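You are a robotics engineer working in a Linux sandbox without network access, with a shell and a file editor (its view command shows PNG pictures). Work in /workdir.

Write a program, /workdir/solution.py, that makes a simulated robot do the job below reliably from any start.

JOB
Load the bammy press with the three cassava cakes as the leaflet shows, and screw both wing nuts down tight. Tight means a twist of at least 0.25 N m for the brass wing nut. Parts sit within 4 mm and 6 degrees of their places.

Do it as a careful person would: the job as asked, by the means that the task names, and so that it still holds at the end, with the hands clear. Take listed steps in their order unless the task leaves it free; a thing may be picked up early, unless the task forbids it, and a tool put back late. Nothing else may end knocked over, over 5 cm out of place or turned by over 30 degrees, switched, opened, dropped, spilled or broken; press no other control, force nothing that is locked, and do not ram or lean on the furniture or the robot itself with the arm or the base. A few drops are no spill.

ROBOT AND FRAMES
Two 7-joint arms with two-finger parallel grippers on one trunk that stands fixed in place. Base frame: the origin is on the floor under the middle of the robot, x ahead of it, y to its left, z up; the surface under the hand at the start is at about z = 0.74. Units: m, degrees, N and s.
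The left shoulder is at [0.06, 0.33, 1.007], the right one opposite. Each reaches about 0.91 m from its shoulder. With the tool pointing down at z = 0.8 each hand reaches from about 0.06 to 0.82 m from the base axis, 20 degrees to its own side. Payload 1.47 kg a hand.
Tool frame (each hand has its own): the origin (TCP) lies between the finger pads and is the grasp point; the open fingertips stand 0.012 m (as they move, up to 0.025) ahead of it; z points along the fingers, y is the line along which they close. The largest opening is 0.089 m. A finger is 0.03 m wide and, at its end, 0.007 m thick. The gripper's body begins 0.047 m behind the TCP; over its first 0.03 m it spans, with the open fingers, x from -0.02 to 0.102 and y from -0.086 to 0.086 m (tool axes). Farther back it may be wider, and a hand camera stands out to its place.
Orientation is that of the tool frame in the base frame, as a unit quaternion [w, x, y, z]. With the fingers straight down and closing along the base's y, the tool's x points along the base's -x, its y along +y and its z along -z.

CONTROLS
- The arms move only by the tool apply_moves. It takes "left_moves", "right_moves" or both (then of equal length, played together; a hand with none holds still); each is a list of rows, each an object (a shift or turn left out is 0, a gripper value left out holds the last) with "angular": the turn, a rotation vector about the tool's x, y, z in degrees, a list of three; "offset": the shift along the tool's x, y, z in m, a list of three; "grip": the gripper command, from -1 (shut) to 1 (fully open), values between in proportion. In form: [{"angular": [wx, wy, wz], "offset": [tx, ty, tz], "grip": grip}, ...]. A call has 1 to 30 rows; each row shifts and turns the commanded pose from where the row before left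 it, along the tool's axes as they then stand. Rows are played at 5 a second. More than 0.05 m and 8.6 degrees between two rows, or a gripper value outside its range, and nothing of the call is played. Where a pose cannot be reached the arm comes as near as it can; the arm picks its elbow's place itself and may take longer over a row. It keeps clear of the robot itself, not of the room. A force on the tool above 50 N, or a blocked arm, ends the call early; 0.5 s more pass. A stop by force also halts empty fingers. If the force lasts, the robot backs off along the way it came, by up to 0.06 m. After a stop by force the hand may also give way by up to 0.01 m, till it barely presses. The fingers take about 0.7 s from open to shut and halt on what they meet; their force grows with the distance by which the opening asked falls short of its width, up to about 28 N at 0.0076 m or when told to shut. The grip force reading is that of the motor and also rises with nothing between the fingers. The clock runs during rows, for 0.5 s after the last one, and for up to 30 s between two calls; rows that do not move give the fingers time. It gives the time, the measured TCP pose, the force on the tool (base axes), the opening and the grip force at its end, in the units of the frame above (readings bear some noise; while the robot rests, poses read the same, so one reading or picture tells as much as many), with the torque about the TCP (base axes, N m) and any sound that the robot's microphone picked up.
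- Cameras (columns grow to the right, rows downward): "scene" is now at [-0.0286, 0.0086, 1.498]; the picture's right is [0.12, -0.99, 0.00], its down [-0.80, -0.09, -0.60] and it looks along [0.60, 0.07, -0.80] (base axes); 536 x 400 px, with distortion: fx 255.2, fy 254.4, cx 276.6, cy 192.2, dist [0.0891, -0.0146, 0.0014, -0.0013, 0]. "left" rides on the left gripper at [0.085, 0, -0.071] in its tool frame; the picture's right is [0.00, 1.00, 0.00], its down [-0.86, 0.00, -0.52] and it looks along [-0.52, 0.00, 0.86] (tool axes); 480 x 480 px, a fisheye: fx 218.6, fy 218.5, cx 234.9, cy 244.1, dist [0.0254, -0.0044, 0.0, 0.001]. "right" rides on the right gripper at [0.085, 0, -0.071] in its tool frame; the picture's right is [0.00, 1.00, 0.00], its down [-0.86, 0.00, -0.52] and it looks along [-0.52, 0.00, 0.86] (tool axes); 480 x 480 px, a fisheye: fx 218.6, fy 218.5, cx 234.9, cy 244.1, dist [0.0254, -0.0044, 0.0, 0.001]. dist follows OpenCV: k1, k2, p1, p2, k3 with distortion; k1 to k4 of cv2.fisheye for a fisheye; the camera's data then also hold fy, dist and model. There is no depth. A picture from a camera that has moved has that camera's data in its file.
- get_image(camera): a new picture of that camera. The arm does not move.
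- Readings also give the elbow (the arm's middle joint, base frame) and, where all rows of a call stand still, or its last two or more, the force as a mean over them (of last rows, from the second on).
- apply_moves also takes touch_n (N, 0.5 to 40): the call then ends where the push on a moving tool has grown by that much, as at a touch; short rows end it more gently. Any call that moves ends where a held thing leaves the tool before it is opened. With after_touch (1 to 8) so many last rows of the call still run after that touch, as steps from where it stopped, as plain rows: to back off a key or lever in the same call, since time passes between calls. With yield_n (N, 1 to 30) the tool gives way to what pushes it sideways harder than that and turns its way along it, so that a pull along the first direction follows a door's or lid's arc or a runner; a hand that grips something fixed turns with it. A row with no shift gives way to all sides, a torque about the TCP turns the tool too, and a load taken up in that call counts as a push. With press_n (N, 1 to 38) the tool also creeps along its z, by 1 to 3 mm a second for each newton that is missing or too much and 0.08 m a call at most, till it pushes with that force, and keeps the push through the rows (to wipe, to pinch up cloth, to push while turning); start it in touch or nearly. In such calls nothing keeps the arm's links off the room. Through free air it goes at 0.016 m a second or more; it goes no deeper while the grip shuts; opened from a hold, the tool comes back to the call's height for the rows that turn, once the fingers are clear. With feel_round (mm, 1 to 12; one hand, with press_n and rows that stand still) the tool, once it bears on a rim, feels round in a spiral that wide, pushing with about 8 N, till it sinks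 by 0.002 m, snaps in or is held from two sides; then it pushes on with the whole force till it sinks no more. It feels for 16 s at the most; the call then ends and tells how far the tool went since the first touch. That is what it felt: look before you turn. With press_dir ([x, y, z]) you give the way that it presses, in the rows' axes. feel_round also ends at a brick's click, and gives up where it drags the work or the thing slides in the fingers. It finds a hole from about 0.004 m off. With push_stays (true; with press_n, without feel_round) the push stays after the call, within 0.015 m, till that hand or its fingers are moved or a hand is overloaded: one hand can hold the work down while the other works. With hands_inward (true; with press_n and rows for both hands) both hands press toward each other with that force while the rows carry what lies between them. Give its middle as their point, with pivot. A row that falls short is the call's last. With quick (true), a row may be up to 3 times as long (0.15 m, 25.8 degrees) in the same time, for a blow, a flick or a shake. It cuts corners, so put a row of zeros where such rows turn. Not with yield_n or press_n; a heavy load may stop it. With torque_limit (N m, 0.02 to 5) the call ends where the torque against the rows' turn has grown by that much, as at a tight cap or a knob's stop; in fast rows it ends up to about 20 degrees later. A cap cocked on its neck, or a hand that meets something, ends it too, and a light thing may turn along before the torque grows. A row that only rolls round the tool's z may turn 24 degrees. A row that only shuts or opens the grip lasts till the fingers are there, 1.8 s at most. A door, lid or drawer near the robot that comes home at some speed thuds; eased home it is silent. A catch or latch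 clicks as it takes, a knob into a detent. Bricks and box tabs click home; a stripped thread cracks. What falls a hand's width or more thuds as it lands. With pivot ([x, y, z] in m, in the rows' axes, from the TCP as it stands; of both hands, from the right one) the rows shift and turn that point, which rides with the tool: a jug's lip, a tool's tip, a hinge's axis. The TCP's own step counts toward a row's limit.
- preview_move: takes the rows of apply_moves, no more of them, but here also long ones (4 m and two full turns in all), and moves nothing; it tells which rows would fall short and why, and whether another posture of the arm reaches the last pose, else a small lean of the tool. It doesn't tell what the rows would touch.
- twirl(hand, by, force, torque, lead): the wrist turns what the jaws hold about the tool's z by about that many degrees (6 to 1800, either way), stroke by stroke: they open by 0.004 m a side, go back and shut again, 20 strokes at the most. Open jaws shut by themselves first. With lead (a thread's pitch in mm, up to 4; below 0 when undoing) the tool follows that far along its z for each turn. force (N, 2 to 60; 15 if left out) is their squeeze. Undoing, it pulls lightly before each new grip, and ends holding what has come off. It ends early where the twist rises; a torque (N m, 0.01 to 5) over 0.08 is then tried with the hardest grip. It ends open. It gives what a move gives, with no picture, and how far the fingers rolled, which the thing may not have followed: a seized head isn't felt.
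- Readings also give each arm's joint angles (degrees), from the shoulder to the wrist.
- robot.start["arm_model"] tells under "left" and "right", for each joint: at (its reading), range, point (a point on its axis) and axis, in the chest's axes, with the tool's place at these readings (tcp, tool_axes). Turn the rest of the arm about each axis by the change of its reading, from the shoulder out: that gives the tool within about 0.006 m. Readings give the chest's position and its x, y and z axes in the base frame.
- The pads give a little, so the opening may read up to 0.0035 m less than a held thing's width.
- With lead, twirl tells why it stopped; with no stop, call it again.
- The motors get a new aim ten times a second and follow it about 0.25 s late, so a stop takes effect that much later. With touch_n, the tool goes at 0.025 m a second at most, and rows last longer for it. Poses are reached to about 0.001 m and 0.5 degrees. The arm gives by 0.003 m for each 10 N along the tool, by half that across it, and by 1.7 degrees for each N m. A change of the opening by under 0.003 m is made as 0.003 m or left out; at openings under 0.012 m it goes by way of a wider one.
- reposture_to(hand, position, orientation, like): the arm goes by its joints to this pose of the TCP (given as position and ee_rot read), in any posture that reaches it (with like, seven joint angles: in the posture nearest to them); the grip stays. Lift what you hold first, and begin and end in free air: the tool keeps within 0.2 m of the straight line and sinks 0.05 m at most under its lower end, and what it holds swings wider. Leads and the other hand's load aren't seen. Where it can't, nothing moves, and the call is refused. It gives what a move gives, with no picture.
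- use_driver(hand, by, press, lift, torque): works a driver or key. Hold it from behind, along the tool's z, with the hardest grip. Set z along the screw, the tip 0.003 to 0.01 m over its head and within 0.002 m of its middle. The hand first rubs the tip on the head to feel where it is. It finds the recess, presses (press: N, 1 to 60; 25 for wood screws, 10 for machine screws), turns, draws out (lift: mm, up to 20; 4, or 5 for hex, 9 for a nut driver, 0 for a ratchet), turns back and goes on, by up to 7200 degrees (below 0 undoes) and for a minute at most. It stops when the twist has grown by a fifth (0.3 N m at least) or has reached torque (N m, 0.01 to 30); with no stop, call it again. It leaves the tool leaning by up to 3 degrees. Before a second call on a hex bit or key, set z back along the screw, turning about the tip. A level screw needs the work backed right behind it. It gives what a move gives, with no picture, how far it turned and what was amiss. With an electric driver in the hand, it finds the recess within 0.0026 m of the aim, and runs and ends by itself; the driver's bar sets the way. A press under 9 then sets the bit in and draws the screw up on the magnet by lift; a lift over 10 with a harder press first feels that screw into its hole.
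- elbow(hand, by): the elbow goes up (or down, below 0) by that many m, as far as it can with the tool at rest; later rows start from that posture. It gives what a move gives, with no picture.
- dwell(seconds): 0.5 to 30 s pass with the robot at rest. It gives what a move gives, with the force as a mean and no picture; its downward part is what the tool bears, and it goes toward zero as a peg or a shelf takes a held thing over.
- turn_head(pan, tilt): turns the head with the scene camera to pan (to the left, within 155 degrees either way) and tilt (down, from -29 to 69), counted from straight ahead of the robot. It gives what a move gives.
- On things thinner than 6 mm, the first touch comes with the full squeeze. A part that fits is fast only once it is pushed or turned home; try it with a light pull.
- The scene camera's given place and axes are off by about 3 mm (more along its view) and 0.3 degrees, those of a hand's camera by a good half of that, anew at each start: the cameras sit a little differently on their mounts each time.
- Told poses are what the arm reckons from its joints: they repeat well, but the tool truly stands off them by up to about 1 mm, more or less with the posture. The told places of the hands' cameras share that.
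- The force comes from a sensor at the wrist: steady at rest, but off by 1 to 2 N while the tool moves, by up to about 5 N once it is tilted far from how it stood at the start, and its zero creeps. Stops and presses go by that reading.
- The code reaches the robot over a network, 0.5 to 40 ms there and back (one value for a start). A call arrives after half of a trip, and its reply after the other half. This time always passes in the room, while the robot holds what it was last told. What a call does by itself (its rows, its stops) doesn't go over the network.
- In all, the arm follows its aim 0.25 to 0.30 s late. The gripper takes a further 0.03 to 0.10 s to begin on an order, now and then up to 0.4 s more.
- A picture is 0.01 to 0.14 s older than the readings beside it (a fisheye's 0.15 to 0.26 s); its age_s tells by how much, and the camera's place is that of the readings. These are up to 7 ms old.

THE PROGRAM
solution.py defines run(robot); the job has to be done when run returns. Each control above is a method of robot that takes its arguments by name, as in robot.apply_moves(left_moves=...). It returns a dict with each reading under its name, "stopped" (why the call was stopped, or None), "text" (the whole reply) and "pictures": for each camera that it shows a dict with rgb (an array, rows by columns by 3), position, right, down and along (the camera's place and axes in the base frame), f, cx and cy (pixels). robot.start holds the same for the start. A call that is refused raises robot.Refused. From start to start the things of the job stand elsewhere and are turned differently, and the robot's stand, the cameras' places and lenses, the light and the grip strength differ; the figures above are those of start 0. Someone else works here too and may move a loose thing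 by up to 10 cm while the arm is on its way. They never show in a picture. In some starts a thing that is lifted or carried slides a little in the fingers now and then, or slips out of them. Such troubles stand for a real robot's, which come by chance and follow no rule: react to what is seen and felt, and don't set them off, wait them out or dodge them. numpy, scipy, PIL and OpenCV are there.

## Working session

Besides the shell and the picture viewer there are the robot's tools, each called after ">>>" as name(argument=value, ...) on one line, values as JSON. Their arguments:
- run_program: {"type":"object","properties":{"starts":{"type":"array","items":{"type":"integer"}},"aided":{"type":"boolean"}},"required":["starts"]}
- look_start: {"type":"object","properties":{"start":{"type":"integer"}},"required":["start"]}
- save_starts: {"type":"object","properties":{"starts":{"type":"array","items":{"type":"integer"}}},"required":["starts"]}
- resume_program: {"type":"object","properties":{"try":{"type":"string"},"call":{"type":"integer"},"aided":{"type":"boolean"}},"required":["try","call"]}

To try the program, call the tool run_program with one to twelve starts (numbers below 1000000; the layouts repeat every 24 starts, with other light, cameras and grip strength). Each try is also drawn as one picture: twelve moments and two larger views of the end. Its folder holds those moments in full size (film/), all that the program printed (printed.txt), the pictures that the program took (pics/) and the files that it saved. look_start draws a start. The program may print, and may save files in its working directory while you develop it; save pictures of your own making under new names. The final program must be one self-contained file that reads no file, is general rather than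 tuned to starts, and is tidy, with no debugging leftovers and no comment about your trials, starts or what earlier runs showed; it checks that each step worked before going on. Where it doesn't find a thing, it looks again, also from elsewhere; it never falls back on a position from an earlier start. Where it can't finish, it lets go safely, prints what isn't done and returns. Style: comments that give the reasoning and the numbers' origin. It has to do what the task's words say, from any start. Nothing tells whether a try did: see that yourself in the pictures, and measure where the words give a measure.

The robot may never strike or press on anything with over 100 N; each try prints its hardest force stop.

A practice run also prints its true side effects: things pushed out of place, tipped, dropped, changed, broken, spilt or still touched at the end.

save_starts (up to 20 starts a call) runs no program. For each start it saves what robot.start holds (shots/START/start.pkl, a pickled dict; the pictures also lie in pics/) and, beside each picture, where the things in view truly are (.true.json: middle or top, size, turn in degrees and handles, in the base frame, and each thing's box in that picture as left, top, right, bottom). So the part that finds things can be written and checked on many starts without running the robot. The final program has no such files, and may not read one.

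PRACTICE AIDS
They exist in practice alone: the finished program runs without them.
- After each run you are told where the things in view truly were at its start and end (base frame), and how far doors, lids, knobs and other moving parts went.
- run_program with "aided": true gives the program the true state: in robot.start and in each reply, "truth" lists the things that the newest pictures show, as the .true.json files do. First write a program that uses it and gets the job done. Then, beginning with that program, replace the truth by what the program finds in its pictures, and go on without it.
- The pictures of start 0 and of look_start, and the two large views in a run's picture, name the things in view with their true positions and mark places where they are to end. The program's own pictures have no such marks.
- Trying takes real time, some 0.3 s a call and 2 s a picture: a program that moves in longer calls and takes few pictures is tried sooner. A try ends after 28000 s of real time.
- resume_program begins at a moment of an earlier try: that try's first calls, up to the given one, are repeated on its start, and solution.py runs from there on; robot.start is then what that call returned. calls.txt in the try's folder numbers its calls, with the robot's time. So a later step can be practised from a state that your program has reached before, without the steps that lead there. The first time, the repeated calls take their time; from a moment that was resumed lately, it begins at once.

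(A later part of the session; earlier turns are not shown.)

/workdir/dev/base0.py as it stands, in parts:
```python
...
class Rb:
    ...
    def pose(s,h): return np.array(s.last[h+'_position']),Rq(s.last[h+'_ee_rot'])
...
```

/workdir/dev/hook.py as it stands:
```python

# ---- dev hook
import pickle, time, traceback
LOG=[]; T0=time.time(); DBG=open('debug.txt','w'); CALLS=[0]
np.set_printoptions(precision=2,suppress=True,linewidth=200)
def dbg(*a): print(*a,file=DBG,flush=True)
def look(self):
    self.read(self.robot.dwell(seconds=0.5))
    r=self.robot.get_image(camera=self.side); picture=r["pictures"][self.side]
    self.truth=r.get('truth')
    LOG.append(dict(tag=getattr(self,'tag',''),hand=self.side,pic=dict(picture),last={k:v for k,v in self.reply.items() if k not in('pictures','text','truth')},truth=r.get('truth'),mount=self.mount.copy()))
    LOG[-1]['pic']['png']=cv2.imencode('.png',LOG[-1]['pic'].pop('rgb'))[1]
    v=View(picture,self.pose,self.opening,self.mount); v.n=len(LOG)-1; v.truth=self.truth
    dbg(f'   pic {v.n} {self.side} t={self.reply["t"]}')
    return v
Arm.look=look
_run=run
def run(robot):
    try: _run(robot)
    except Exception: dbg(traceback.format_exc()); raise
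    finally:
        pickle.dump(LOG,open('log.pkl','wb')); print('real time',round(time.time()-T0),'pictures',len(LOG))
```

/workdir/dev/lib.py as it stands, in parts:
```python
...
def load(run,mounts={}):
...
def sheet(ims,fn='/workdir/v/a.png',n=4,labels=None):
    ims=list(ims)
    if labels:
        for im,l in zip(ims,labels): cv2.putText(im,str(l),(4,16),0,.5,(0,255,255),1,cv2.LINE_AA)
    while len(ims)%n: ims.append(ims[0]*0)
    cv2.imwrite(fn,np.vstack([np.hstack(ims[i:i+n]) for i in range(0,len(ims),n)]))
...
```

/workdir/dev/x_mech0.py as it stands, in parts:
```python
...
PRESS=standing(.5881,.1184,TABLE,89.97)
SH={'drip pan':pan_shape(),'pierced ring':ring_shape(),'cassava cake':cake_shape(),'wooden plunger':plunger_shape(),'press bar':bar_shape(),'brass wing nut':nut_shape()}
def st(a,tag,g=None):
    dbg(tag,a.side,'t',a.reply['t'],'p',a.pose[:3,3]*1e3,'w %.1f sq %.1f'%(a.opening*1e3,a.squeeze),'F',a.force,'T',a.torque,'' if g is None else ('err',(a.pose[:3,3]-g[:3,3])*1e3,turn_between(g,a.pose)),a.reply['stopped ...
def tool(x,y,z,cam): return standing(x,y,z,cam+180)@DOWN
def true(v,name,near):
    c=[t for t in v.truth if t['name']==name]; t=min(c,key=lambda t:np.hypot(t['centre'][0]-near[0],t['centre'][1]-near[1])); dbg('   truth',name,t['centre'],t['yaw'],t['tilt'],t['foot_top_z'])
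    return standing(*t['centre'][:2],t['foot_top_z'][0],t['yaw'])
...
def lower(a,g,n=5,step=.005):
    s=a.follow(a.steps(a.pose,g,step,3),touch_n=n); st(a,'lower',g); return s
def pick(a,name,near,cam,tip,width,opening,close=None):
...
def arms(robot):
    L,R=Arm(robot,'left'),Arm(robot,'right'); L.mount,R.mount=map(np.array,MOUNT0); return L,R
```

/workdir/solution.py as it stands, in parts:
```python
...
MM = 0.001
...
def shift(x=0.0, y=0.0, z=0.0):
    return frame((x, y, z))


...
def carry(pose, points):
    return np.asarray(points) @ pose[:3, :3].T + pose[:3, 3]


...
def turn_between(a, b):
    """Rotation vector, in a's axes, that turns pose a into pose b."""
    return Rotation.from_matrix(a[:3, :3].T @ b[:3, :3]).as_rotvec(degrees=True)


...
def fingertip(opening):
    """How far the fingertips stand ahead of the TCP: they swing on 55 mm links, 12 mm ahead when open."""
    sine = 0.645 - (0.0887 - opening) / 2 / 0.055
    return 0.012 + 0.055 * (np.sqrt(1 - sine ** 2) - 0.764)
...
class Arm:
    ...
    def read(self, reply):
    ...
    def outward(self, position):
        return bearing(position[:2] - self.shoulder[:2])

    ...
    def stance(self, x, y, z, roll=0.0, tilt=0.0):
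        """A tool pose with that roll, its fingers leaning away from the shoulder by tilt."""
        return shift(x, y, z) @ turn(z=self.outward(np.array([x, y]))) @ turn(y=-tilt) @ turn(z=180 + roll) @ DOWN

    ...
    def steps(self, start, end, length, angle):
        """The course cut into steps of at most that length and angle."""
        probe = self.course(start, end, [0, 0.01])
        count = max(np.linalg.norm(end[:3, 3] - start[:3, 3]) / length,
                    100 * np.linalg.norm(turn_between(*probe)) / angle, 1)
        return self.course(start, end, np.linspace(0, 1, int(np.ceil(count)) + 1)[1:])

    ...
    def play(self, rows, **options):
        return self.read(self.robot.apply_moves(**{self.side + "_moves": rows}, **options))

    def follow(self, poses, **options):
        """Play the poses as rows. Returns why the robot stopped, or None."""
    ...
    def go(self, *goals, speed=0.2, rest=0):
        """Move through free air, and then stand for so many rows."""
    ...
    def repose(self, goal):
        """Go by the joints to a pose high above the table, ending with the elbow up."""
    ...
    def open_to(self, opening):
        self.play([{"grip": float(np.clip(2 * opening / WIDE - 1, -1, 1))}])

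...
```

```bash
cd /workdir && sed -e "s/('err', array(/err /; s/), array(/ /; s/))//; s/ \[\]$//" runs/009_start24/debug.txt | cut -c1-220; echo; grep -n -A3 -E "TROUBLE" runs/009_start0/debug.txt | cut -c1-700; sed -e "s/('err', array(/err /; s/), array(/ /; s/))//; s/ \[\]$//" runs/009_start0/debug.txt | grep -A16 -m1 "cassava cake" | cut -c1-200
```

```text
   pic 0 left t=9.1
   truth drip pan [0.484, 0.473, 0.749] -19.0 0 [0.74, 0.758]
above left t 10.4 p [484.1 473.1 793.5] w 88.8 sq 0.1 F [ 0.   0.1 -0.3] T [-0.03  0.   -0.01] err [ 0.1 ,  0.1 , -0.12] [-0.02, -0.11,  0.  ] 
lower left t 12.2 p [484.4 473.3 763.8] w 88.8 sq 0.1 F [0.1 0.  0.1] T [0.01 0.02 0.  ] err [0.4 , 0.3 , 0.18] [0.06, 0.34, 0.  ] 
closed 0.0 left t 13.6 p [484.3 473.1 763.9] w 81.9 sq 22.1 F [ 0.2 -0.5  0.1] T [-0.05 -0.09 -0.07] err [0.3 , 0.1 , 0.28] [0.19, 0.43, 0.  ] 
lifted left t 15.8 p [483.9 472.7 793. ] w 81.9 sq 21.8 F [ 0.2  0.  -1.5] T [ 0.    0.02 -0.02]  
   pic 1 left t=16.8
   truth drip pan [0.484, 0.473, 0.778] -19.0 1 [0.768, 0.788]
over left t 22.2 p [587.3 118.9 823.4] w 81.9 sq 21.8 F [ 0.3  0.  -1.7] T [0.01 0.05 0.  ] err [-0.8 ,  0.5 , -0.22] [-0.16,  0.  ,  0.16] 
exact left t 23.0 p [587.5 118.8 823.7] w 81.9 sq 21.9 F [-0.1 -0.2 -1.5] T [ 0.03 -0.01  0.  ] err [-0.6 ,  0.4 ,  0.08] [-0.16,  0.  ,  0.16] 
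   pic 2 left t=24.0
   truth drip pan [0.587, 0.119, 0.808] -90.0 1 [0.798, 0.818]
lower left t 26.1 p [588.8 118.6 796.2] w 81.9 sq 21.9 F [-0.5  0.8 -0.7] T [ 0.02  0.01 -0.02] err [0.7 , 0.2 , 4.58] [ 0.16,  0.32, -0.16] stopped in row 7 (left hand): the force on the tool changed by as much as was a
down left t 27.1 p [589.2 118.5 796.3] w 81.9 sq 21.3 F [-0.1  2.5  0. ] T [0.09 0.   0.1 ] err [1.1 , 0.1 , 2.68] [ 0.16,  0.32, -0.16] 
opened left t 28.1 p [588.3 117.2 796.2] w 88.8 sq 0.1 F [ 0.2  0.  -0.1] T [0.   0.03 0.  ] err [ 0.2 , -1.2 ,  2.58] [ 0.08, -0.24, -0.16] 
   pic 3 left t=30.2
   truth drip pan [0.589, 0.119, 0.779] -90.0 0 [0.77, 0.788]
   pic 4 left t=36.9
   truth pierced ring [0.503, 0.205, 0.759] 124.0 0 [0.74, 0.778]
above left t 38.2 p [503.6 205.3 812.6] w 74.7 sq 0.0 F [ 0.2 -0.1 -0.1] T [0.03 0.03 0.  ] err [ 0.6 ,  0.3 , -0.37] [ 0.23, -0.34, -0.23] 
lower left t 40.0 p [502.5 204.4 783.2] w 74.7 sq 0.0 F [-0.1 -0.1 -0.2] T [ 0.03 -0.01 -0.01] err [-0.5 , -0.6 ,  0.23] [-0.23,  0.23,  0.34] 
closed 0.0 left t 41.6 p [502.5 204.4 783.4] w 57.6 sq 22.0 F [-0.1  0.   0. ] T [ 0.01 -0.02 -0.01] err [-0.5 , -0.6 ,  0.43] [-0.23,  0.23,  0.34] 
lifted left t 43.8 p [503.2 205.2 812.8] w 57.6 sq 21.7 F [ 0.2  0.1 -0.5] T [-0.01  0.04  0.  ]  
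   pic 5 left t=44.8
   truth pierced ring [0.503, 0.205, 0.789] 124.0 0 [0.769, 0.808]
over left t 50.7 p [587.2  42.8 844.6] w 57.6 sq 22.0 F [ 0.6  0.1 -0.2] T [-0.02  0.08  0.  ] err [-0.86,  0.4 , -0.37] [0.08, 0.08, 0.4 ] 
exact left t 51.5 p [587.8  42.9 844.5] w 57.6 sq 22.0 F [ 0.2  0.1 -0.4] T [0.   0.03 0.  ] err [-0.26,  0.5 , -0.47] [ 0.08,  0.08, -0.16] 
   pic 6 left t=52.5
   truth pierced ring [0.587, 0.043, 0.82] -146.0 0 [0.801, 0.839]
lower left t 54.7 p [588.8  42.5 817.5] w 57.6 sq 22.2 F [0.  0.2 0.1] T [ 0.   -0.04  0.  ] err [0.74, 0.1 , 4.53] [ 0.08,  0.08, -0.16] stopped in row 7 (left hand): the force on the tool changed by as much as was aske
down left t 55.7 p [588.8  42.4 817.5] w 57.6 sq 21.7 F [0.1 0.4 0.2] T [-0.02  0.01  0.  ] err [ 0.74, -0.  ,  2.53] [ 0.08,  0.08, -0.16] 
opened left t 56.6 p [588.8  42.5 817.5] w 67.5 sq 0.0 F [0.  0.1 0. ] T [-0.01  0.    0.  ] err [0.74, 0.1 , 2.53] [0.08, 0.08, 0.32] 
   pic 7 left t=58.8
   truth pierced ring [0.589, 0.043, 0.793] -146.0 0 [0.774, 0.812]
   pic 8 left t=66.4
   truth pierced ring [0.731, 0.406, 0.759] -16.0 0 [0.74, 0.778]
above left t 67.8 p [731.2 406.7 812.5] w 74.7 sq 0.0 F [ 0.3  0.3 -0.1] T [-0.04  0.04  0.  ] err [ 0.2 ,  0.7 , -0.47] [ 0.11, -0.23,  0.23] 
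lower left t 69.5 p [731.3 406.7 783.5] w 74.7 sq 0.0 F [ 0.3 -0.1  0. ] T [0.03 0.04 0.  ] err [0.3 , 0.7 , 0.53] [ 0.11, -0.11,  0.23] 
closed 0.0 left t 71.0 p [731.  406.5 783.2] w 58.5 sq 21.9 F [0.5 0.1 0. ] T [-0.01  0.04  0.  ] err [0.  , 0.5 , 0.23] [ 0.11, -0.11, -0.23] 
lifted left t 73.1 p [730.9 405.2 812.7] w 58.5 sq 21.6 F [ 0.  -0.2 -0.5] T [0.04 0.01 0.  ]  
   pic 9 left t=74.1
   truth pierced ring [0.732, 0.405, 0.788] -17.0 0 [0.769, 0.808]
over left t 80.3 p [587.5 118.4 845.5] w 58.5 sq 21.1 F [ 0.1  0.  -0.4] T [0.01 0.02 0.  ] err [-0.6 ,  0.  ,  0.53] [-0.16,  0.16, -0.  ] 
exact left t 81.0 p [587.7 118.2 844.8] w 58.5 sq 21.4 F [ 0.   0.3 -0.6] T [-0.05  0.    0.  ] err [-0.4 , -0.2 , -0.17] [-0.08,  0.24, -0.  ] 
   pic 10 left t=82.0
   truth pierced ring [0.587, 0.117, 0.821] -107.0 0 [0.801, 0.84]
lower left t 84.1 p [588.8 118.8 820.5] w 58.5 sq 21.1 F [ 0.1  0.3 -0.3] T [-0.03  0.05 -0.01] err [0.7 , 0.4 , 7.53] [ 0.32,  0.16, -0.  ] stopped in row 7 (left hand): the force on the tool changed by as much as was a
down left t 85.1 p [588.9 118.9 820.5] w 58.5 sq 21.4 F [ 0.   0.2 -0.7] T [-0.02  0.02  0.  ] err [0.8 , 0.5 , 5.53] [ 0.32,  0.16, -0.  ] 
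opened left t 86.0 p [588.9 118.9 820.6] w 68.4 sq 0.0 F [0.1 0.3 0. ] T [-0.03  0.03  0.  ] err [0.8 , 0.5 , 5.63] [ 0.32,  0.16, -0.  ] 
   pic 11 left t=88.2
   truth pierced ring [0.589, 0.119, 0.793] -106.0 0 [0.774, 0.812]
   pic 12 right t=96.6
   truth cassava cake [0.363, -0.275, 0.751] -43.0 0 [0.74, 0.762]
above right t 98.0 p [ 363.5 -275.2  803.2] w 64.8 sq 0.1 F [ 0.  -0.1  0.3] T [ 0.01 -0.02 -0.01] err [ 0.5 , -0.2 , -0.36] [-0.23,  0.11,  0.46] 
lower right t 99.7 p [ 363.3 -275.2  773.8] w 64.8 sq 0.0 F [-0.1  0.2  0.2] T [-0.04 -0.03  0.  ] err [ 0.3 , -0.2 ,  0.24] [ 0.34, -0.  , -0.  ] 
closed 56.0 right t 100.7 p [ 363.2 -275.2  773.7] w 56.1 sq 0.0 F [-0.1  0.1  0. ] T [-0.03 -0.03  0.  ] err [ 0.2 , -0.2 ,  0.14] [ 0.34, -0.  , -0.  ] 
closed 52.0 right t 101.9 p [ 363.2 -275.2  773.7] w 51.9 sq 0.1 F [-0.1  0.2  0.1] T [-0.05 -0.04  0.01] err [ 0.2 , -0.2 ,  0.14] [ 0.34, -0.  , -0.  ] 
closed 49.0 right t 103.2 p [ 363.2 -275.2  773.9] w 49.2 sq 0.7 F [-0.2  0.   0.4] T [-0.04 -0.02  0.01] err [ 0.2 , -0.2 ,  0.34] [ 0.34, -0.  , -0.  ] 
lifted right t 105.3 p [ 362.5 -274.9  802.8] w 49.2 sq 1.0 F [ 0.   0.1 -0.4] T [-0.02 -0.02 -0.01]  
   pic 13 right t=106.3
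   truth cassava cake [0.362, -0.275, 0.78] -43.0 1 [0.769, 0.791]
over right t 112.1 p [587.5  42.  863.1] w 49.2 sq 0.9 F [-0.1 -0.1 -0.2] T [ 0.02 -0.03 -0.01] err [-0.56, -0.4 , -0.46] [ 0.16, -0.32,  0.16] 
exact right t 112.9 p [587.5  42.  863.6] w 49.2 sq 0.3 F [-0.2 -0.1 -0.4] T [ 0.01 -0.04 -0.01] err [-0.56, -0.4 ,  0.04] [ 0.08, -0.24,  0.16] 
   pic 14 right t=113.9
   truth cassava cake [0.587, 0.042, 0.84] 46.0 0 [0.829, 0.851]
lower right t 115.9 p [588.6  42.7 835.2] w 49.2 sq 0.9 F [-0.1 -0.1  0.9] T [-0.05 -0.01 -0.01] err [0.54, 0.3 , 1.64] [0.08, 0.24, 0.08] stopped in row 6 (right hand): the force on the tool changed by as much as was as
down right t 116.9 p [588.7  42.8 835.2] w 49.2 sq 0.3 F [-0.1 -0.1  0.6] T [-0.03 -0.01 -0.01] err [0.64, 0.4 , 1.64] [0.16, 0.32, 0.08] 
opened right t 117.9 p [588.7  42.8 835.1] w 62.1 sq 0.0 F [-0.1  0.   0. ] T [-0.01 -0.03 -0.01] err [0.64, 0.4 , 1.54] [ 0.08,  0.24, -0.4 ] 
   pic 15 right t=120.2
   truth cassava cake [0.587, 0.043, 0.785] 47.0 0 [0.774, 0.796]
   pic 16 right t=126.2
   truth wooden plunger [0.69, -0.141, 0.763] 129.0 0 [0.74, 0.786]
above right t 127.6 p [ 690.6 -140.7  822.7] w 45.3 sq 0.0 F [0.  0.1 0.5] T [-0.01 -0.02  0.  ] err [ 0.6,  0.3, -0.2] [-0.  , -0.23, -0.11] 
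lower right t 129.3 p [ 690.3 -140.9  793.5] w 45.3 sq 0.0 F [-0.2  0.1  0.4] T [-0.03 -0.04  0.  ] err [0.3, 0.1, 0.6] [ 0.  ,  0.34, -0.23] 
closed 0.0 right t 130.4 p [ 690.1 -140.9  792.1] w 24.0 sq 21.9 F [-0.1 -0.1  0.4] T [ 0.   -0.02 -0.01] err [ 0.1,  0.1, -0.8] [ 0.  ,  0.23, -0.11] 
lifted right t 132.8 p [ 689.9 -140.9  823. ] w 24.0 sq 22.1 F [ 0.5 -0.2  0.2] T [ 0.02  0.04 -0.01]  
   pic 17 right t=133.8
   truth wooden plunger [0.69, -0.141, 0.794] 129.0 0 [0.771, 0.817]
over right t 139.6 p [588.3  42.5 877. ] w 24.0 sq 22.4 F [ 0.  -0.1 -0.1] T [ 0.   -0.02 -0.01] err [0.24, 0.1 , 0.1 ] [ 0.  ,  0.16, -0.08] 
exact right t 140.3 p [588.3  42.6 877.1] w 24.0 sq 21.9 F [-0.1  0.  -0.1] T [-0.02 -0.02  0.  ] err [0.24, 0.2 , 0.2 ] [ 0.  ,  0.16, -0.08] 
   pic 18 right t=141.3
   truth wooden plunger [0.588, 0.043, 0.848] -141.0 0 [0.825, 0.871]
lower right t 143.5 p [588.5  42.3 847.4] w 24.0 sq 22.3 F [-0.1 -0.1  0.5] T [-0.01 -0.01  0.  ] err [ 0.44, -0.1 ,  2.5 ] [ 0.  ,  0.16, -0.08] stopped in row 7 (right hand): the force on the tool changed by as much as
down right t 144.5 p [588.5  42.3 847.7] w 24.0 sq 21.6 F [ 0.1 -0.1  0.7] T [-0.01 -0.01  0.  ] err [ 0.44, -0.1 ,  0.8 ] [ 0.  ,  0.16, -0.08] 
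opened right t 145.4 p [588.4  42.4 847.6] w 39.6 sq 0.0 F [0.  0.1 0.3] T [-0.03  0.   -0.01] err [ 0.34, -0.  ,  0.7 ] [-0.16, -0.32, -0.16] 
   pic 19 right t=147.8
   truth wooden plunger [0.588, 0.043, 0.819] -141.0 0 [0.796, 0.842]

   truth cassava cake [0.363, -0.275, 0.751] -43.0 0 [0.74, 0.762]
above right t 98.9 p [ 363.4 -274.9  803. ] w 64.8 sq 0.1 F [-0.3  0.  -0.3] T [ 0.01 -0.05  0.01] err [ 0.4 ,  0.1 , -0.56] [ 0.34,  0.11, -0.23] 
lower right t 100.7 p [ 362.5 -274.7  774.1] w 64.8 sq 0.1 F [-0.1  0.   0.1] T [ 0.   -0.02  0.01] err [-0.5 ,  0.3 ,  0.54] [-0.23,  0.23,  0.34] 
closed 56.0 right t 101.7 p [ 362.6 -274.7  774.1] w 56.0 sq 0.1 F [-0.1  0.   0.3] T [ 0.   -0.01  0.01] err [-0.4 ,  0.3 ,  0.54] [-0.23,  0.23,  0.34] 
closed 52.0 right t 102.4 p [ 362.6 -274.7  774.2] w 52.1 sq 0.1 F [-0.2 -0.1  0.2] T [ 0.01 -0.04  0.01] err [-0.4 ,  0.3 ,  0.64] [-0.23,  0.23,  0.34] 
closed 49.0 right t 103.7 p [ 362.6 -274.7  774.2] w 48.8 sq 0.0 F [-0.1  0.   0.1] T [ 0.02 -0.03  0.01] err [-0.4 ,  0.3 ,  0.64] [-0.23,  0.23,  0.34] 
lifted right t 105.9 p [ 362.4 -274.7  803.5] w 48.8 sq 0.1 F [-0.6 -0.2 -0.2] T [ 0.04 -0.09  0.  ]  
   pic 13 right t=106.9
   truth cassava cake [0.359, -0.188, 0.751] -43.0 0 [0.74, 0.762]
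over right t 112.8 p [588.7  42.8 863.1] w 48.8 sq 0.0 F [-0.3  0.2  0.2] T [-0.02 -0.06  0.01] err [ 0.64,  0.4 , -0.46] [-0.08,  0.08, -0.  ] 
exact right t 113.6 p [588.5  42.6 863.6] w 48.8 sq 0.1 F [-0.5  0.2  0.2] T [-0.01 -0.09  0.01] err [0.44, 0.2 , 0.04] [-0.24,  0.08, -0.  ] 
   pic 14 right t=114.6
   truth cassava cake [0.485, -0.184, 0.763] -124.0 0 [0.752, 0.774]
lower right t 116.6 p [587.8  42.6 835.2] w 48.8 sq 0.0 F [-1.  0.  3.] T [ 0.   -0.09  0.01] err [-0.26,  0.2 ,  1.64] [ 0.24,  0.08, -0.  ] 
down right t 117.7 p [587.8  42.6 835.2] w 48.8 sq 0.0 F [-1.   0.   2.7] T [ 0.02 -0.09  0.01] err [-0.26,  0.2 ,  1.64] [ 0.24,  0.08, -0.  ] 
opened right t 118.6 p [587.4  42.5 833.9] w 61.9 sq 0.2 F [-0.5 -0.1  0.3] T [ 0.02 -0.07  0.01] err [-0.66,  0.1 ,  0.34] [ 0.08,  0.24, -0.  ] 
   pic 15 right t=120.8
```

```bash
cd /workdir && python3 - <<'E'
s=open('dev/x_mech0.py').read()
i=s.index('def st('); j=s.index('def tool(')
s=s[:i]+'''def st(a,tag,g=None):
    f=lambda v,n=1:' '.join('%.*f'%(n,x) for x in v)
    txt=a.reply['text']; k=max(txt.find('sound'),txt.find('heard'))
    dbg(tag,a.side[0],'t',a.reply['t'],'p',f(a.pose[:3,3]*1e3),'w %.1f sq %.1f'%(a.opening*1e3,a.squeeze),'F',f(a.force),'T',f(a.torque,2),'' if g is None else 'err '+f((a.pose[:3,3]-g[:3,3])*1e3)+' | '+f(turn_between(g,a.pose)),(a.reply['stopped'] or '')[:70],txt[k-10:k+80] if k>=0 else '')
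'''+s[j:]
open('dev/x_mech0.py','w').write(s)
E
cat > dev/x_mech2.py <<'E'
def run(robot):
    L,R=arms(robot)
    # cake squeeze curve
    R.repose(tool(.485,-.184,.96,0)); R.open_to(.062); g=tool(.485,-.184,.752+.009+fingertip(.05),0); R.go(shift(z=.03)@g); lower(R,g)
    for w in (.052,.049,.046):
        R.open_to(w); R.read(robot.dwell(seconds=.5)); st(R,'cake %.1f'%(w*1e3))
    for w in (.048,.047,.0455):
        R.open_to(.056); R.open_to(w); R.read(robot.dwell(seconds=.5)); st(R,'cake %.1f'%(w*1e3))
    R.open_to(.062); R.go(shift(z=.15)@g)
    R.repose(R.stance(.36,-.5,1.0))
    pick(L,'press bar',(.699,.102),-90,.003,.034,.052)
    z0=.877+.003+fingertip(.034)
    L.go(tool(*PRESS[:2,3],.94,-90))
    for dx,dy,da in ((0,0,0),(1,0,0),(2,0,0),(3,0,0),(0,1.5,0),(0,3,0),(0,0,.6),(0,0,1.2),(0,0,0)):
        g=tool(PRESS[0,3]+dx*MM,PRESS[1,3]+dy*MM,z0,-90+da); dbg('--',dx,dy,da)
        L.go(shift(z=.006)@g,speed=.05,rest=2); st(L,'over',g)
        lower(L,shift(z=-.02)@g,10,.002)
        v=L.look(); true(v,'press bar',(.588,.118))
    lower(L,shift(z=-.04)@g,6,.003); L.open_to(.05); L.go(shift(z=.06)@g); v=L.look(); true(v,'press bar',(.588,.118))
E
cat src/[a-e]_*.py dev/x_mech0.py dev/x_mech2.py dev/hook.py > solution.py
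```

```text
(no output)
```

>>> resume_program(try="009_start24", call=129, aided=true)

```text
start 24: the program ran to its end; ended at 243 s after 77 calls; force stops 0; side effects: none; picture: runs/010_start24/film.png
truly, at the start (base frame, m): drip pan middle [0.484, 0.473, 0.749], turned -19.0 degrees; pierced ring middle [0.731, 0.635, 0.759], turned 31.0 degrees; cassava cake middle [0.485, -0.184, 0.763], turned -124.0 degrees; wooden plunger middle [0.41, 0.026, 0.763], turned 43.0 degrees; pierced ring middle [0.731, 0.406, 0.759], turned -16.0 degrees; cassava cake middle [0.363, -0.275, 0.751], turned -43.0 degrees; wooden plunger middle [0.69, -0.141, 0.763], turned 129.0 degrees; pierced ring middle [0.503, 0.205, 0.759], turned 124.0 degrees; cassava cake middle [0.735, -0.341, 0.751], turned 23.0 degrees; wooden plunger middle [0.61, -0.407, 0.763], turned -11.0 degrees; press bar middle [0.699, 0.102, 0.751], turned -90.0 degrees; brass wing nut middle [0.723, 0.491, 0.752], turned -34.0 degrees; brass wing nut middle [0.798, -0.079, 0.752], turned -146.0 degrees; cassava board middle [0.471, -0.192, 0.746], turned -111.0 degrees
truly, at the end (base frame, m): drip pan middle [0.589, 0.119, 0.779], turned -90.0 degrees; pierced ring middle [0.731, 0.635, 0.759], turned 31.0 degrees; cassava cake middle [0.485, -0.184, 0.763], turned -124.0 degrees; wooden plunger middle [0.41, 0.026, 0.763], turned 43.0 degrees; pierced ring middle [0.589, 0.119, 0.793], turned -106.0 degrees; wooden plunger middle [0.588, 0.043, 0.819], turned -141.0 degrees; pierced ring middle [0.588, 0.042, 0.793], turned -146.0 degrees; cassava cake middle [0.735, -0.341, 0.751], turned 23.0 degrees; wooden plunger middle [0.61, -0.407, 0.763], turned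 -11.0 degrees; press bar middle [0.588, 0.119, 0.853], turned -90.0 degrees; brass wing nut middle [0.723, 0.491, 0.752], turned -34.0 degrees; brass wing nut middle [0.798, -0.079, 0.752], turned -146.0 degrees; cassava board middle [0.471, -0.192, 0.746], turned -111.0 degrees; leaflet middle [0.976, 0.207, 0.873], turned -97.0 degrees
real time 350 pictures 12
```

```bash
cd /workdir && cut -c1-200 runs/010_start24/debug.txt; tail -3 runs/010_start24/calls.txt; python3 - <<'E'
exec(open('/workdir/dev/lib.py').read())
V=load('010_start24')
ims=[cv2.resize(V[i].log['pic']['rgb'][...,::-1],(480,480)) for i in (1,2,11)]
sheet(ims,n=3)
E
```

```text
lower r t 155.1 p 484.3 -184.1 783.2 w 62.4 sq 0.1 F 0.2 0.0 0.3 T 0.00 0.01 -0.01 err -0.7 -0.1 -0.4 | -0.1 -0.1 -0.2  
cake 52.0 r t 157.1 p 484.3 -184.0 783.2 w 52.5 sq 0.1 F 0.1 0.1 0.5 T -0.01 -0.01 -0.01   
cake 49.0 r t 158.8 p 484.3 -184.0 783.2 w 49.2 sq 0.7 F 0.1 0.3 0.5 T -0.03 -0.01 0.00   
cake 46.0 r t 160.7 p 484.3 -184.0 783.5 w 46.5 sq 1.3 F 0.1 0.0 1.3 T -0.01 0.01 0.00   
cake 48.0 r t 163.6 p 484.3 -184.0 783.4 w 48.9 sq 0.8 F 0.2 0.1 0.6 T -0.03 0.00 0.00   
cake 47.0 r t 166.5 p 484.3 -184.0 783.6 w 47.1 sq 0.6 F 0.0 0.0 1.0 T -0.01 -0.01 0.00   
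cake 45.5 r t 169.3 p 484.2 -184.3 784.1 w 45.9 sq 1.1 F 0.0 0.0 1.2 T 0.00 -0.01 -0.01   
   pic 0 left t=181.3
   truth press bar [0.699, 0.102, 0.751] -90.0 0 [0.74, 0.762]
above l t 182.7 p 698.6 101.9 796.9 w 52.5 sq 0.1 F -0.1 0.3 0.1 T -0.05 0.00 0.00 err -0.4 -0.1 -0.5 | 0.0 -0.2 0.2  
lower l t 184.5 p 699.2 102.4 767.5 w 52.5 sq 0.2 F 0.0 0.3 -0.1 T -0.04 0.01 0.00 err 0.2 0.4 0.1 | 0.0 -0.2 0.2  
closed 0.0 l t 185.6 p 699.7 102.4 767.6 w 33.9 sq 21.9 F 0.0 -0.1 0.2 T -0.01 -0.02 -0.02 err 0.7 0.4 0.2 | 0.0 -0.2 0.2  
lifted l t 187.7 p 699.1 102.3 797.3 w 33.9 sq 21.9 F 0.2 0.1 -2.0 T 0.00 0.04 0.00   
   pic 1 left t=188.7
   truth press bar [0.699, 0.102, 0.781] -90.0 0 [0.77, 0.792]
-- 0 0 0
over l t 193.7 p 588.4 118.9 910.3 w 33.9 sq 21.8 F -0.1 -0.1 -2.3 T 0.01 -0.01 0.00 err 0.3 0.5 5.9 | -0.2 0.0 -0.3  
lower l t 197.6 p 588.0 119.2 884.7 w 33.9 sq 22.0 F 0.0 0.2 -2.0 T -0.04 0.00 0.00 err -0.1 0.8 0.3 | -0.2 0.0 0.2  
   pic 2 left t=198.6
   truth press bar [0.588, 0.119, 0.868] -90.0 0 [0.857, 0.88]
-- 1 0 0
over l t 200.2 p 588.5 118.4 910.9 w 33.9 sq 22.5 F 0.3 0.0 -2.1 T 0.01 0.05 0.00 err -0.6 0.0 6.5 | -0.2 0.0 0.2  
lower l t 203.5 p 588.7 118.9 883.9 w 33.9 sq 21.3 F 0.0 1.2 -1.4 T -0.08 -0.01 0.00 err -0.4 0.5 -0.5 | 0.3 -0.0 -0.3  
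   pic 3 left t=204.5
   truth press bar [0.589, 0.118, 0.868] -90.0 0 [0.856, 0.879]
-- 2 0 0
over l t 206.0 p 590.3 118.3 910.1 w 33.9 sq 21.7 F 0.2 0.1 -2.1 T 0.00 0.04 0.00 err 0.2 -0.1 5.7 | 0.3 0.2 -0.0  
lower l t 208.1 p 590.5 118.3 904.9 w 33.9 sq 21.6 F -0.5 0.1 0.2 T -0.03 0.01 -0.01 err 0.4 -0.1 20.5 | 0.3 -0.0 -0.0 stopped in row 8 (left hand): the force on the tool changed by as much 
   pic 4 left t=209.1
   truth press bar [0.589, 0.117, 0.888] -90.0 0 [0.877, 0.899]
-- 3 0 0
over l t 210.3 p 591.5 118.2 910.1 w 33.9 sq 22.2 F 0.0 0.1 -1.8 T -0.03 0.01 0.00 err 0.4 -0.2 5.7 | -0.2 0.1 -0.0  
lower l t 212.3 p 592.3 118.1 904.9 w 33.9 sq 21.8 F -0.6 0.3 -0.1 T -0.07 0.00 -0.02 err 1.2 -0.3 20.5 | 0.3 -0.0 -0.0 stopped in row 8 (left hand): the force on the tool changed by as much 
   pic 5 left t=213.3
   truth press bar [0.591, 0.117, 0.888] -90.0 0 [0.877, 0.899]
-- 0 1.5 0
over l t 214.4 p 587.9 120.1 909.8 w 33.9 sq 21.6 F -0.2 0.3 -2.3 T -0.04 -0.02 0.00 err -0.2 0.2 5.4 | 0.3 -0.0 -0.0  
lower l t 217.6 p 588.1 120.4 883.9 w 33.9 sq 22.0 F 0.2 0.3 -1.8 T -0.04 0.03 -0.01 err 0.0 0.5 -0.5 | 0.0 0.0 0.2  
   pic 6 left t=218.6
   truth press bar [0.588, 0.12, 0.868] -90.0 0 [0.856, 0.879]
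-- 0 3 0
over l t 220.1 p 587.7 121.6 910.1 w 33.9 sq 21.8 F -0.1 0.0 -1.9 T 0.01 -0.02 0.00 err -0.4 0.2 5.7 | 0.0 0.0 0.2  
lower l t 223.3 p 587.9 121.5 884.2 w 33.9 sq 21.6 F 0.1 0.4 -2.2 T -0.05 0.02 0.01 err -0.2 0.1 -0.2 | 0.0 0.0 0.2  
   pic 7 left t=224.3
   truth press bar [0.588, 0.121, 0.868] -90.0 0 [0.857, 0.879]
-- 0 0 0.6
over l t 225.8 p 588.4 118.3 909.9 w 33.9 sq 21.3 F 0.3 0.2 -1.9 T -0.03 0.05 0.00 err 0.3 -0.1 5.5 | -0.3 0.2 -0.2  
lower l t 227.8 p 588.3 118.7 904.3 w 33.9 sq 22.0 F -0.2 1.1 -0.7 T -0.04 0.04 -0.15 err 0.2 0.3 19.9 | -0.3 -0.0 -0.0 stopped in row 7 (left hand): the force on the tool changed by as much 
   pic 8 left t=228.8
   truth press bar [0.588, 0.118, 0.888] -89.0 0 [0.877, 0.899]
-- 0 0 1.2
over l t 230.0 p 588.3 118.8 909.8 w 33.9 sq 21.8 F 0.0 -0.1 -1.9 T 0.02 0.00 0.00 err 0.2 0.4 5.4 | 0.2 0.0 0.1  
lower l t 231.8 p 588.8 118.5 904.7 w 33.9 sq 21.8 F -0.2 0.1 -0.6 T 0.03 0.02 0.01 err 0.7 0.1 20.3 | -0.2 -0.1 0.1 stopped in row 7 (left hand): the force on the tool changed by as much 
   pic 9 left t=232.8
   truth press bar [0.587, 0.118, 0.888] -89.0 0 [0.877, 0.899]
-- 0 0 0
over l t 234.0 p 588.5 118.5 910.0 w 33.9 sq 22.0 F 0.1 -0.2 -2.2 T 0.03 0.01 0.00 err 0.4 0.1 5.6 | 0.2 -0.2 -0.0  
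lower l t 237.1 p 589.1 119.0 884.8 w 33.9 sq 21.8 F 0.6 2.9 -1.5 T -0.02 0.01 0.00 err 1.0 0.6 0.4 | -0.2 -0.1 -0.2  
   pic 10 left t=238.1
   truth press bar [0.589, 0.118, 0.868] -90.0 0 [0.857, 0.879]
lower l t 239.8 p 588.2 119.0 871.9 w 33.9 sq 21.2 F -0.1 3.0 -3.3 T -0.02 0.00 -0.01 err 0.1 0.6 7.5 | -0.3 0.2 -0.2 stopped in row 6 (left hand): the force on the tool changed by as much 
   pic 11 left t=243.1
   truth press bar [0.588, 0.119, 0.853] -90.0 0 [0.842, 0.864]
204 242.1 s apply_moves
205 243.1 s dwell
206 243.1 s get_image
```

View /workdir/v/a.png

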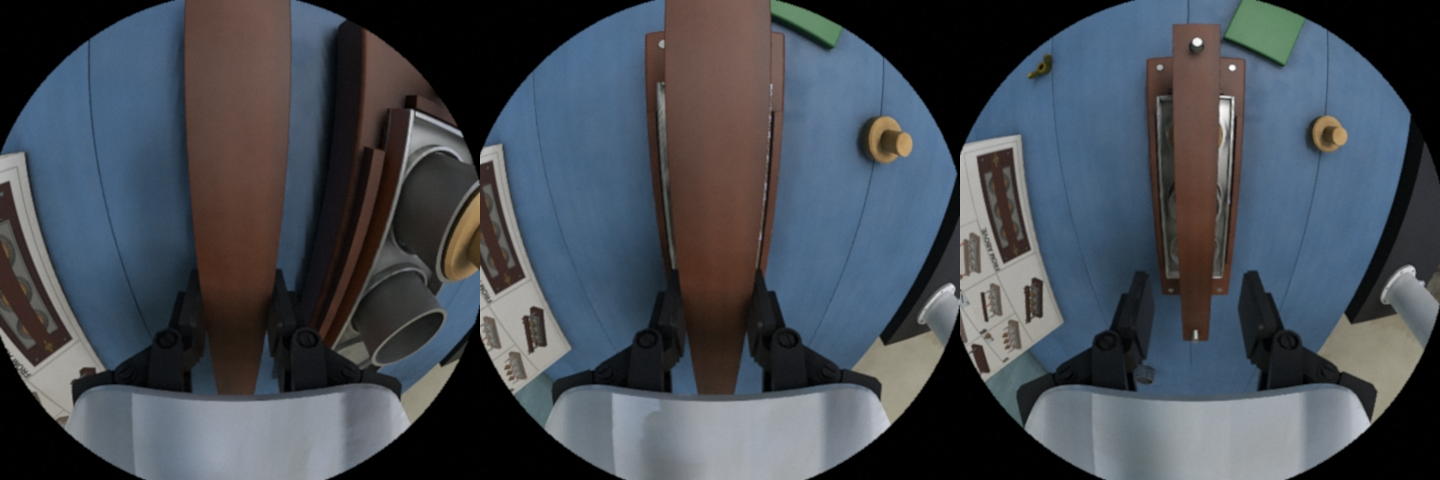

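```bash
cd /workdir && cat > dev/x_mech3.py <<'E'
def stroke(a,deg,**k):
    n=int(np.ceil(abs(deg)/20)); return a.play([{"angular":[0,0,deg/n]}]*n,**k)
def run(robot):
    L,R=arms(robot)
    L.go(shift(z=.05)@L.pose)
    pick(L,'brass wing nut',(.723,.491),0,.003,.019,.04)
    stud=carry(PRESS,[.148,0,0])+[0,.001,0]
    out=L.outward(stud)
    g=tool(*stud[:2],.877+.003+fingertip(.019),out+90)
    L.go(shift(z=.03)@g); L.go(shift(z=.006)@g,speed=.05,rest=2); st(L,'over',g); v=L.look(); true(v,'brass wing nut',stud)
    lower(L,shift(z=-.02)@g,6,.002); v=L.look(); true(v,'brass wing nut',stud)
    for i in range(3):
        stroke(L,180,press_n=4,torque_limit=.3); st(L,'turned',g); dbg(L.reply['text'][:400] if i==0 else '')
        v=L.look(); true(v,'brass wing nut',stud)
        L.open_to(.06); stroke(L,-180); st(L,'back',g); v=L.look(); true(v,'brass wing nut',stud); L.open_to(0); st(L,'shut',g)
    L.read(robot.twirl(hand='left',by=720,force=15,torque=.3,lead=1.25)); st(L,'twirl',g); dbg(L.reply['text'][:900]); v=L.look(); true(v,'brass wing nut',stud)
E
cat src/[a-e]_*.py dev/x_mech0.py dev/x_mech3.py dev/hook.py > solution.py
```

```text
(no output)
```

>>> resume_program(try="010_start24", call=206, aided=true)

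```text
start 24: the program ran to its end; ended at 353 s after 48 calls; force stops 0; side effects: none; picture: runs/011_start24/film.png
truly, at the start (base frame, m): drip pan middle [0.484, 0.473, 0.749], turned -19.0 degrees; pierced ring middle [0.731, 0.635, 0.759], turned 31.0 degrees; cassava cake middle [0.485, -0.184, 0.763], turned -124.0 degrees; wooden plunger middle [0.41, 0.026, 0.763], turned 43.0 degrees; pierced ring middle [0.731, 0.406, 0.759], turned -16.0 degrees; cassava cake middle [0.363, -0.275, 0.751], turned -43.0 degrees; wooden plunger middle [0.69, -0.141, 0.763], turned 129.0 degrees; pierced ring middle [0.503, 0.205, 0.759], turned 124.0 degrees; cassava cake middle [0.735, -0.341, 0.751], turned 23.0 degrees; wooden plunger middle [0.61, -0.407, 0.763], turned -11.0 degrees; press bar middle [0.699, 0.102, 0.751], turned -90.0 degrees; brass wing nut middle [0.723, 0.491, 0.752], turned -34.0 degrees; brass wing nut middle [0.798, -0.079, 0.752], turned -146.0 degrees; cassava board middle [0.471, -0.192, 0.746], turned -111.0 degrees
truly, at the end (base frame, m): drip pan middle [0.589, 0.119, 0.779], turned -90.0 degrees; pierced ring middle [0.731, 0.635, 0.759], turned 31.0 degrees; cassava cake middle [0.485, -0.184, 0.763], turned -124.0 degrees; wooden plunger middle [0.41, 0.026, 0.763], turned 43.0 degrees; pierced ring middle [0.589, 0.119, 0.793], turned -106.0 degrees; wooden plunger middle [0.588, 0.043, 0.819], turned -141.0 degrees; pierced ring middle [0.588, 0.042, 0.793], turned -146.0 degrees; cassava cake middle [0.735, -0.341, 0.751], turned 23.0 degrees; wooden plunger middle [0.61, -0.407, 0.763], turned -11.0 degrees; press bar middle [0.588, 0.12, 0.853], turned -90.0 degrees; brass wing nut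 middle [0.588, 0.268, 0.881], turned -52.0 degrees; brass wing nut middle [0.798, -0.079, 0.752], turned -146.0 degrees; leaflet middle [0.976, 0.207, 0.873], turned -97.0 degrees; cassava board middle [0.471, -0.192, 0.746], turned -111.0 degrees
real time 265 pictures 11
```

```bash
cd /workdir && cut -c1-900 runs/011_start24/debug.txt; tail -3 runs/011_start24/calls.txt; python3 - <<'E'
exec(open('/workdir/dev/lib.py').read())
V=load('011_start24')
ims=[cv2.resize((255*(V[i].log['pic']['rgb'][170:400,120:350,::-1]/255.)**.7).astype(np.uint8),(400,400),interpolation=cv2.INTER_CUBIC) for i in (0,1,2,3,4,5,7,10)]
sheet(ims,n=4)
E
```

```text
   pic 0 left t=249.0
   truth brass wing nut [0.723, 0.491, 0.752] -34.0 0 [0.74, 0.764]
above l t 251.0 p 723.7 490.7 797.3 w 40.5 sq 0.1 F 0.1 0.2 -0.2 T -0.03 0.03 0.01 err 0.7 -0.3 -0.7 | 0.1 -0.1 0.1  
lower l t 252.7 p 723.1 491.1 768.0 w 40.5 sq 0.0 F 0.0 0.0 0.0 T 0.00 0.02 0.00 err 0.1 0.1 0.0 | 0.1 -0.1 0.1  
closed 0.0 l t 253.9 p 723.1 491.1 767.9 w 19.5 sq 21.9 F 0.3 0.3 -0.1 T -0.06 0.04 0.01 err 0.1 0.1 -0.1 | -0.3 0.3 0.1  
lifted l t 256.2 p 722.8 491.1 797.9 w 19.5 sq 21.7 F 0.2 0.2 -0.3 T -0.03 0.03 -0.02   
   pic 1 left t=257.2
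   truth brass wing nut [0.723, 0.491, 0.782] -34.0 0 [0.77, 0.794]
over l t 263.9 p 589.1 267.6 911.0 w 19.5 sq 21.7 F -0.2 -0.1 -0.2 T 0.01 -0.02 0.00 err 0.9 0.2 6.0 | -0.2 0.0 -0.2  
   pic 2 left t=264.9
   truth brass wing nut [0.589, 0.268, 0.895] 83.0 0 [0.883, 0.907]
lower l t 267.4 p 587.9 268.0 899.8 w 19.5 sq 22.0 F 0.2 0.0 0.3 T 0.02 0.06 0.00 err -0.3 0.6 14.8 | -0.2 0.0 -0.2 stopped in row 10 (left hand): the force on the tool changed by as muc 
   pic 3 left t=268.4
   truth brass wing nut [0.588, 0.268, 0.884] 83.0 0 [0.872, 0.896]
turned l t 270.8 p 588.1 268.1 899.2 w 19.5 sq 21.9 F -2.3 1.8 4.0 T 0.04 0.06 0.04 err -0.1 0.7 -5.8 | -0.3 0.0 -179.6  
t: 270.8
left_position: [0.5881, 0.2681, 0.8992]
left_ee_rot: [0.001, -0.661, 0.75, 0.001]
left_contact_force: [-2.3, 1.8, 4.0]
left_ft_torque: [0.04, 0.06, 0.04]
left_gripper_width: 0.0195
left_grasp_force: 21.9
left_joint angles: [-6.7, 16.1, 14.6, 108.7, -5.0, 55.8, -87.0]
left_elbow: [0.1911, 0.332, 1.274]
right_position: [0.3604, -0.4994, 1.0002]
right_ee_rot: [-0.002, 0.967, -0.256, 0.0]
rig
   pic 4 left t=271.8
   truth brass wing nut [0.588, 0.268, 0.883] -97.0 0 [0.871, 0.895]
back l t 275.7 p 587.7 267.7 896.5 w 60.0 sq 0.0 F -0.2 0.3 -0.2 T -0.04 -0.01 0.00 err -0.5 0.3 -8.5 | -0.2 0.0 -0.1  
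   pic 5 left t=276.7
   truth brass wing nut [0.588, 0.268, 0.883] -98.0 0 [0.871, 0.895]
shut l t 277.9 p 588.1 267.5 896.6 w 20.7 sq 21.5 F 0.8 0.0 0.0 T -0.01 0.00 0.00 err -0.1 0.1 -8.4 | -0.2 0.0 0.1  
turned l t 280.2 p 588.2 268.2 896.2 w 20.7 sq 22.1 F -2.6 1.7 5.7 T 0.06 0.12 0.04 err 0.0 0.8 -8.8 | -0.5 -0.2 -179.8  

   pic 6 left t=281.2
   truth brass wing nut [0.588, 0.268, 0.883] 83.0 0 [0.87, 0.895]
back l t 285.3 p 588.4 267.6 894.1 w 59.7 sq 0.1 F 0.0 0.4 0.1 T -0.05 0.01 0.00 err 0.2 0.2 -10.9 | -0.0 -0.2 0.0  
   pic 7 left t=286.3
   truth brass wing nut [0.588, 0.268, 0.883] 83.0 0 [0.871, 0.895]
shut l t 287.5 p 588.0 267.7 894.0 w 21.6 sq 21.9 F 0.3 0.0 0.0 T 0.00 0.08 0.01 err -0.2 0.3 -11.0 | 0.1 -0.1 0.0  
turned l t 289.8 p 588.3 268.4 893.6 w 21.6 sq 22.3 F -1.7 1.7 3.8 T 0.01 0.10 0.04 err 0.1 1.0 -11.4 | -0.4 -0.1 -179.9  

   pic 8 left t=290.8
   truth brass wing nut [0.588, 0.268, 0.882] -97.0 0 [0.87, 0.894]
back l t 294.7 p 588.1 266.8 891.0 w 59.7 sq 0.0 F 0.6 0.4 0.1 T -0.04 0.10 0.00 err -0.1 -0.6 -14.0 | -0.0 -0.2 -0.4  
   pic 9 left t=295.7
   truth brass wing nut [0.588, 0.268, 0.882] -97.0 0 [0.87, 0.894]
shut l t 297.1 p 588.0 267.3 891.4 w 21.6 sq 22.4 F -0.7 -0.1 0.5 T 0.00 0.00 0.00 err -0.2 -0.1 -13.6 | -0.0 -0.2 -0.0  
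twirl l t 351.8 p 587.7 267.9 889.4 w 51.9 sq 0.1 F 0.1 -0.1 0.0 T 0.01 0.02 0.00 err -0.5 0.5 -15.6 | 0.1 1.1 160.5  
t: 351.8
left_position: [0.5877, 0.2679, 0.8894]
left_ee_rot: [-0.005, 0.781, -0.624, 0.005]
left_contact_force: [0.1, -0.1, 0.0]
left_mean force: [-0.07, -0.08, 0.41]
left_ft_torque: [0.01, 0.02, 0.0]
left_gripper_width: 0.0519
left_grasp_force: 0.1
left_joint angles: [-4.0, 16.0, 11.6, 110.4, -4.2, 53.2, -67.6]
left_elbow: [0.191, 0.328, 1.274]
right_position: [0.3606, -0.4994, 1.0002]
right_ee_rot: [-0.002, 0.967, -0.256, 0.0]
right_contact_force: [0.2, -0.3, 0.4]
right_mean force: [0.16, -0.21, 0.34]
right_ft_torque: [0.01, 0.0, 0.0]
right_gripper_width: 0.0615
right_grasp_force: 0.1
right_joint angles: [-29.4, -25.5, -0.1, 136.0, 0.1, 69.5, 0.1]
right_elbow: [-0.0089, -0.291, 1.294]
chest position: [-0.0001, 0.0001, 1.0069]
chest axes: [[1.0, 0.0, 0.0], [0.0, 1.0, 0.0], [0.0, 0.0, 1.0]]
head pan, tilt: [8.3, 54.4]
fingers rolled: 720.0
strokes: 7
   pic 10 left t=352.8
   truth brass wing nut [0.588, 0.268, 0.881] -52.0 0 [0.869, 0.893]
252 351.8 s twirl
253 352.8 s dwell
254 352.8 s get_image
```

View /workdir/v/a.png

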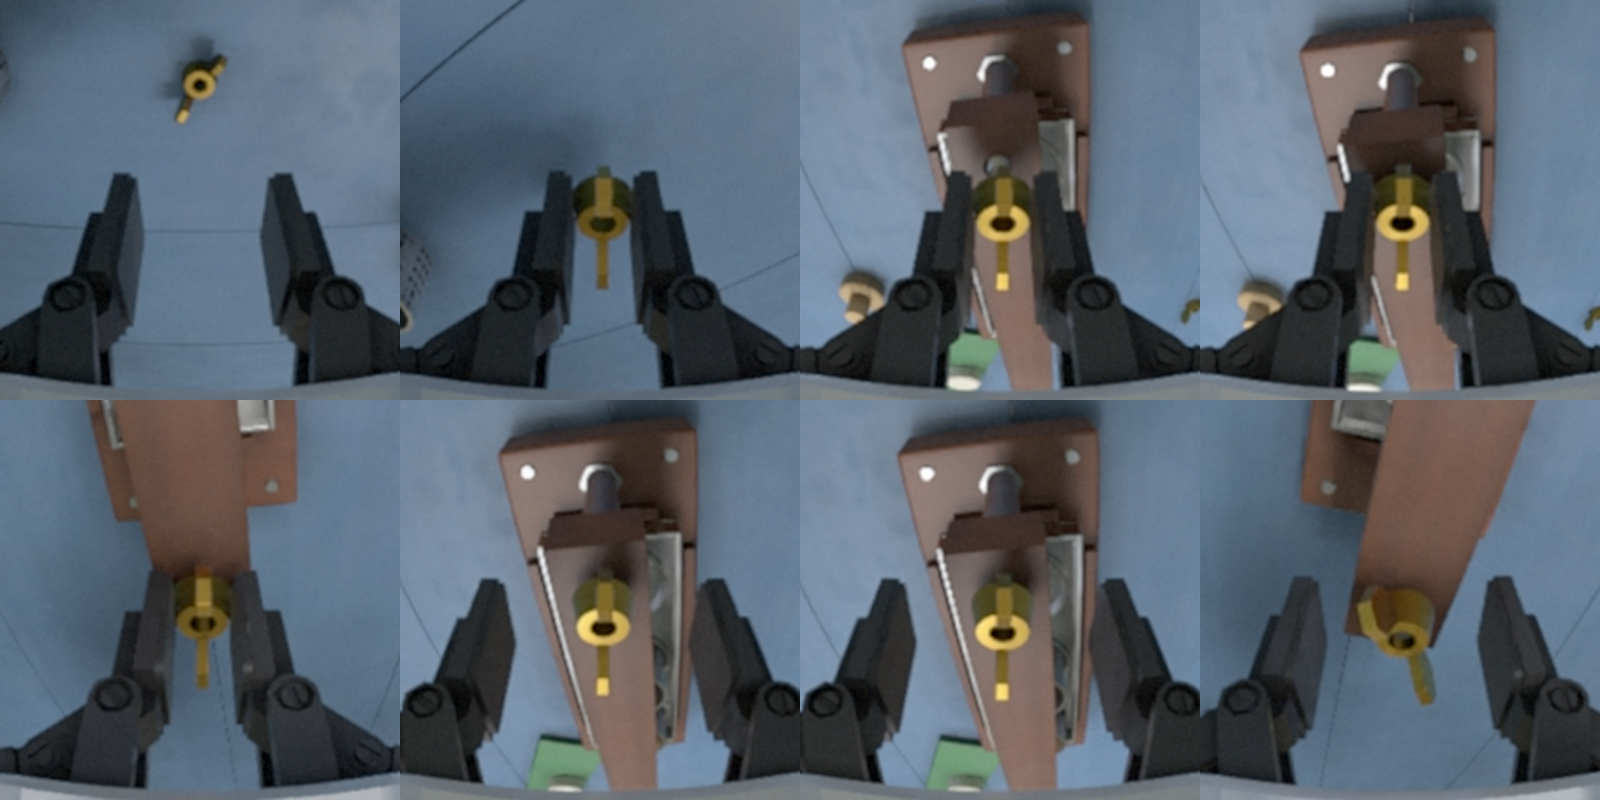

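```bash
cd /workdir && cat > dev/x_mech4.py <<'E'
def stroke(a,deg,step=20,dz=0,**k):
    n=int(np.ceil(abs(deg)/step)); return a.play([{"angular":[0,0,deg/n],"offset":[0,0,dz/n]}]*n,**k)
def run(robot):
    L,R=arms(robot)
    stud=np.array([.588,.2677]); z=.869
    g=tool(*stud,z+.003+fingertip(.021),128)
    L.open_to(.056); L.go(g); st(L,'ready',g)
    for i in range(14):
        L.open_to(0); st(L,'shut',g)
        s=stroke(L,180,dz=.000625,torque_limit=.12); st(L,'turned',g); z-=.000625
        if s: break
        g=tool(*stud,z+.003+fingertip(.021),128)
        L.open_to(.056); L.follow(L.steps(L.pose,g,.01,7.5) if 0 else []); stroke(L,-180,24); L.go(g); st(L,'back',g)
    v=L.look(); true(v,'brass wing nut',stud)
    for i in range(14):
        stroke(L,4,4); L.read(robot.dwell(seconds=.5)); st(L,'step',g)
        if abs(L.torque[2])>.6: break
    v=L.look(); true(v,'brass wing nut',stud); true(v,'press bar',stud)
    L.open_to(.056); st(L,'open'); L.go(shift(z=.06)@L.pose); v=L.look(); true(v,'brass wing nut',stud)
    R.repose(tool(.735,-.341,.96,0)); R.open_to(.062); g=tool(.735,-.341,.74+.009+fingertip(.05),0); R.go(shift(z=.03)@g); lower(R,g)
    for w in (.046,.043,.040,.037,.034):
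        R.open_to(w); R.read(robot.dwell(seconds=.5)); st(R,'cake %.1f'%(w*1e3))
        if R.squeeze>8: break
    R.look(); R.open_to(.062); R.go(shift(z=.06)@g); v=R.look(); dbg([t for t in v.truth if 'cake' in t['name']])
E
cat src/[a-e]_*.py dev/x_mech0.py dev/x_mech4.py dev/hook.py > solution.py
```

```text
(no output)
```

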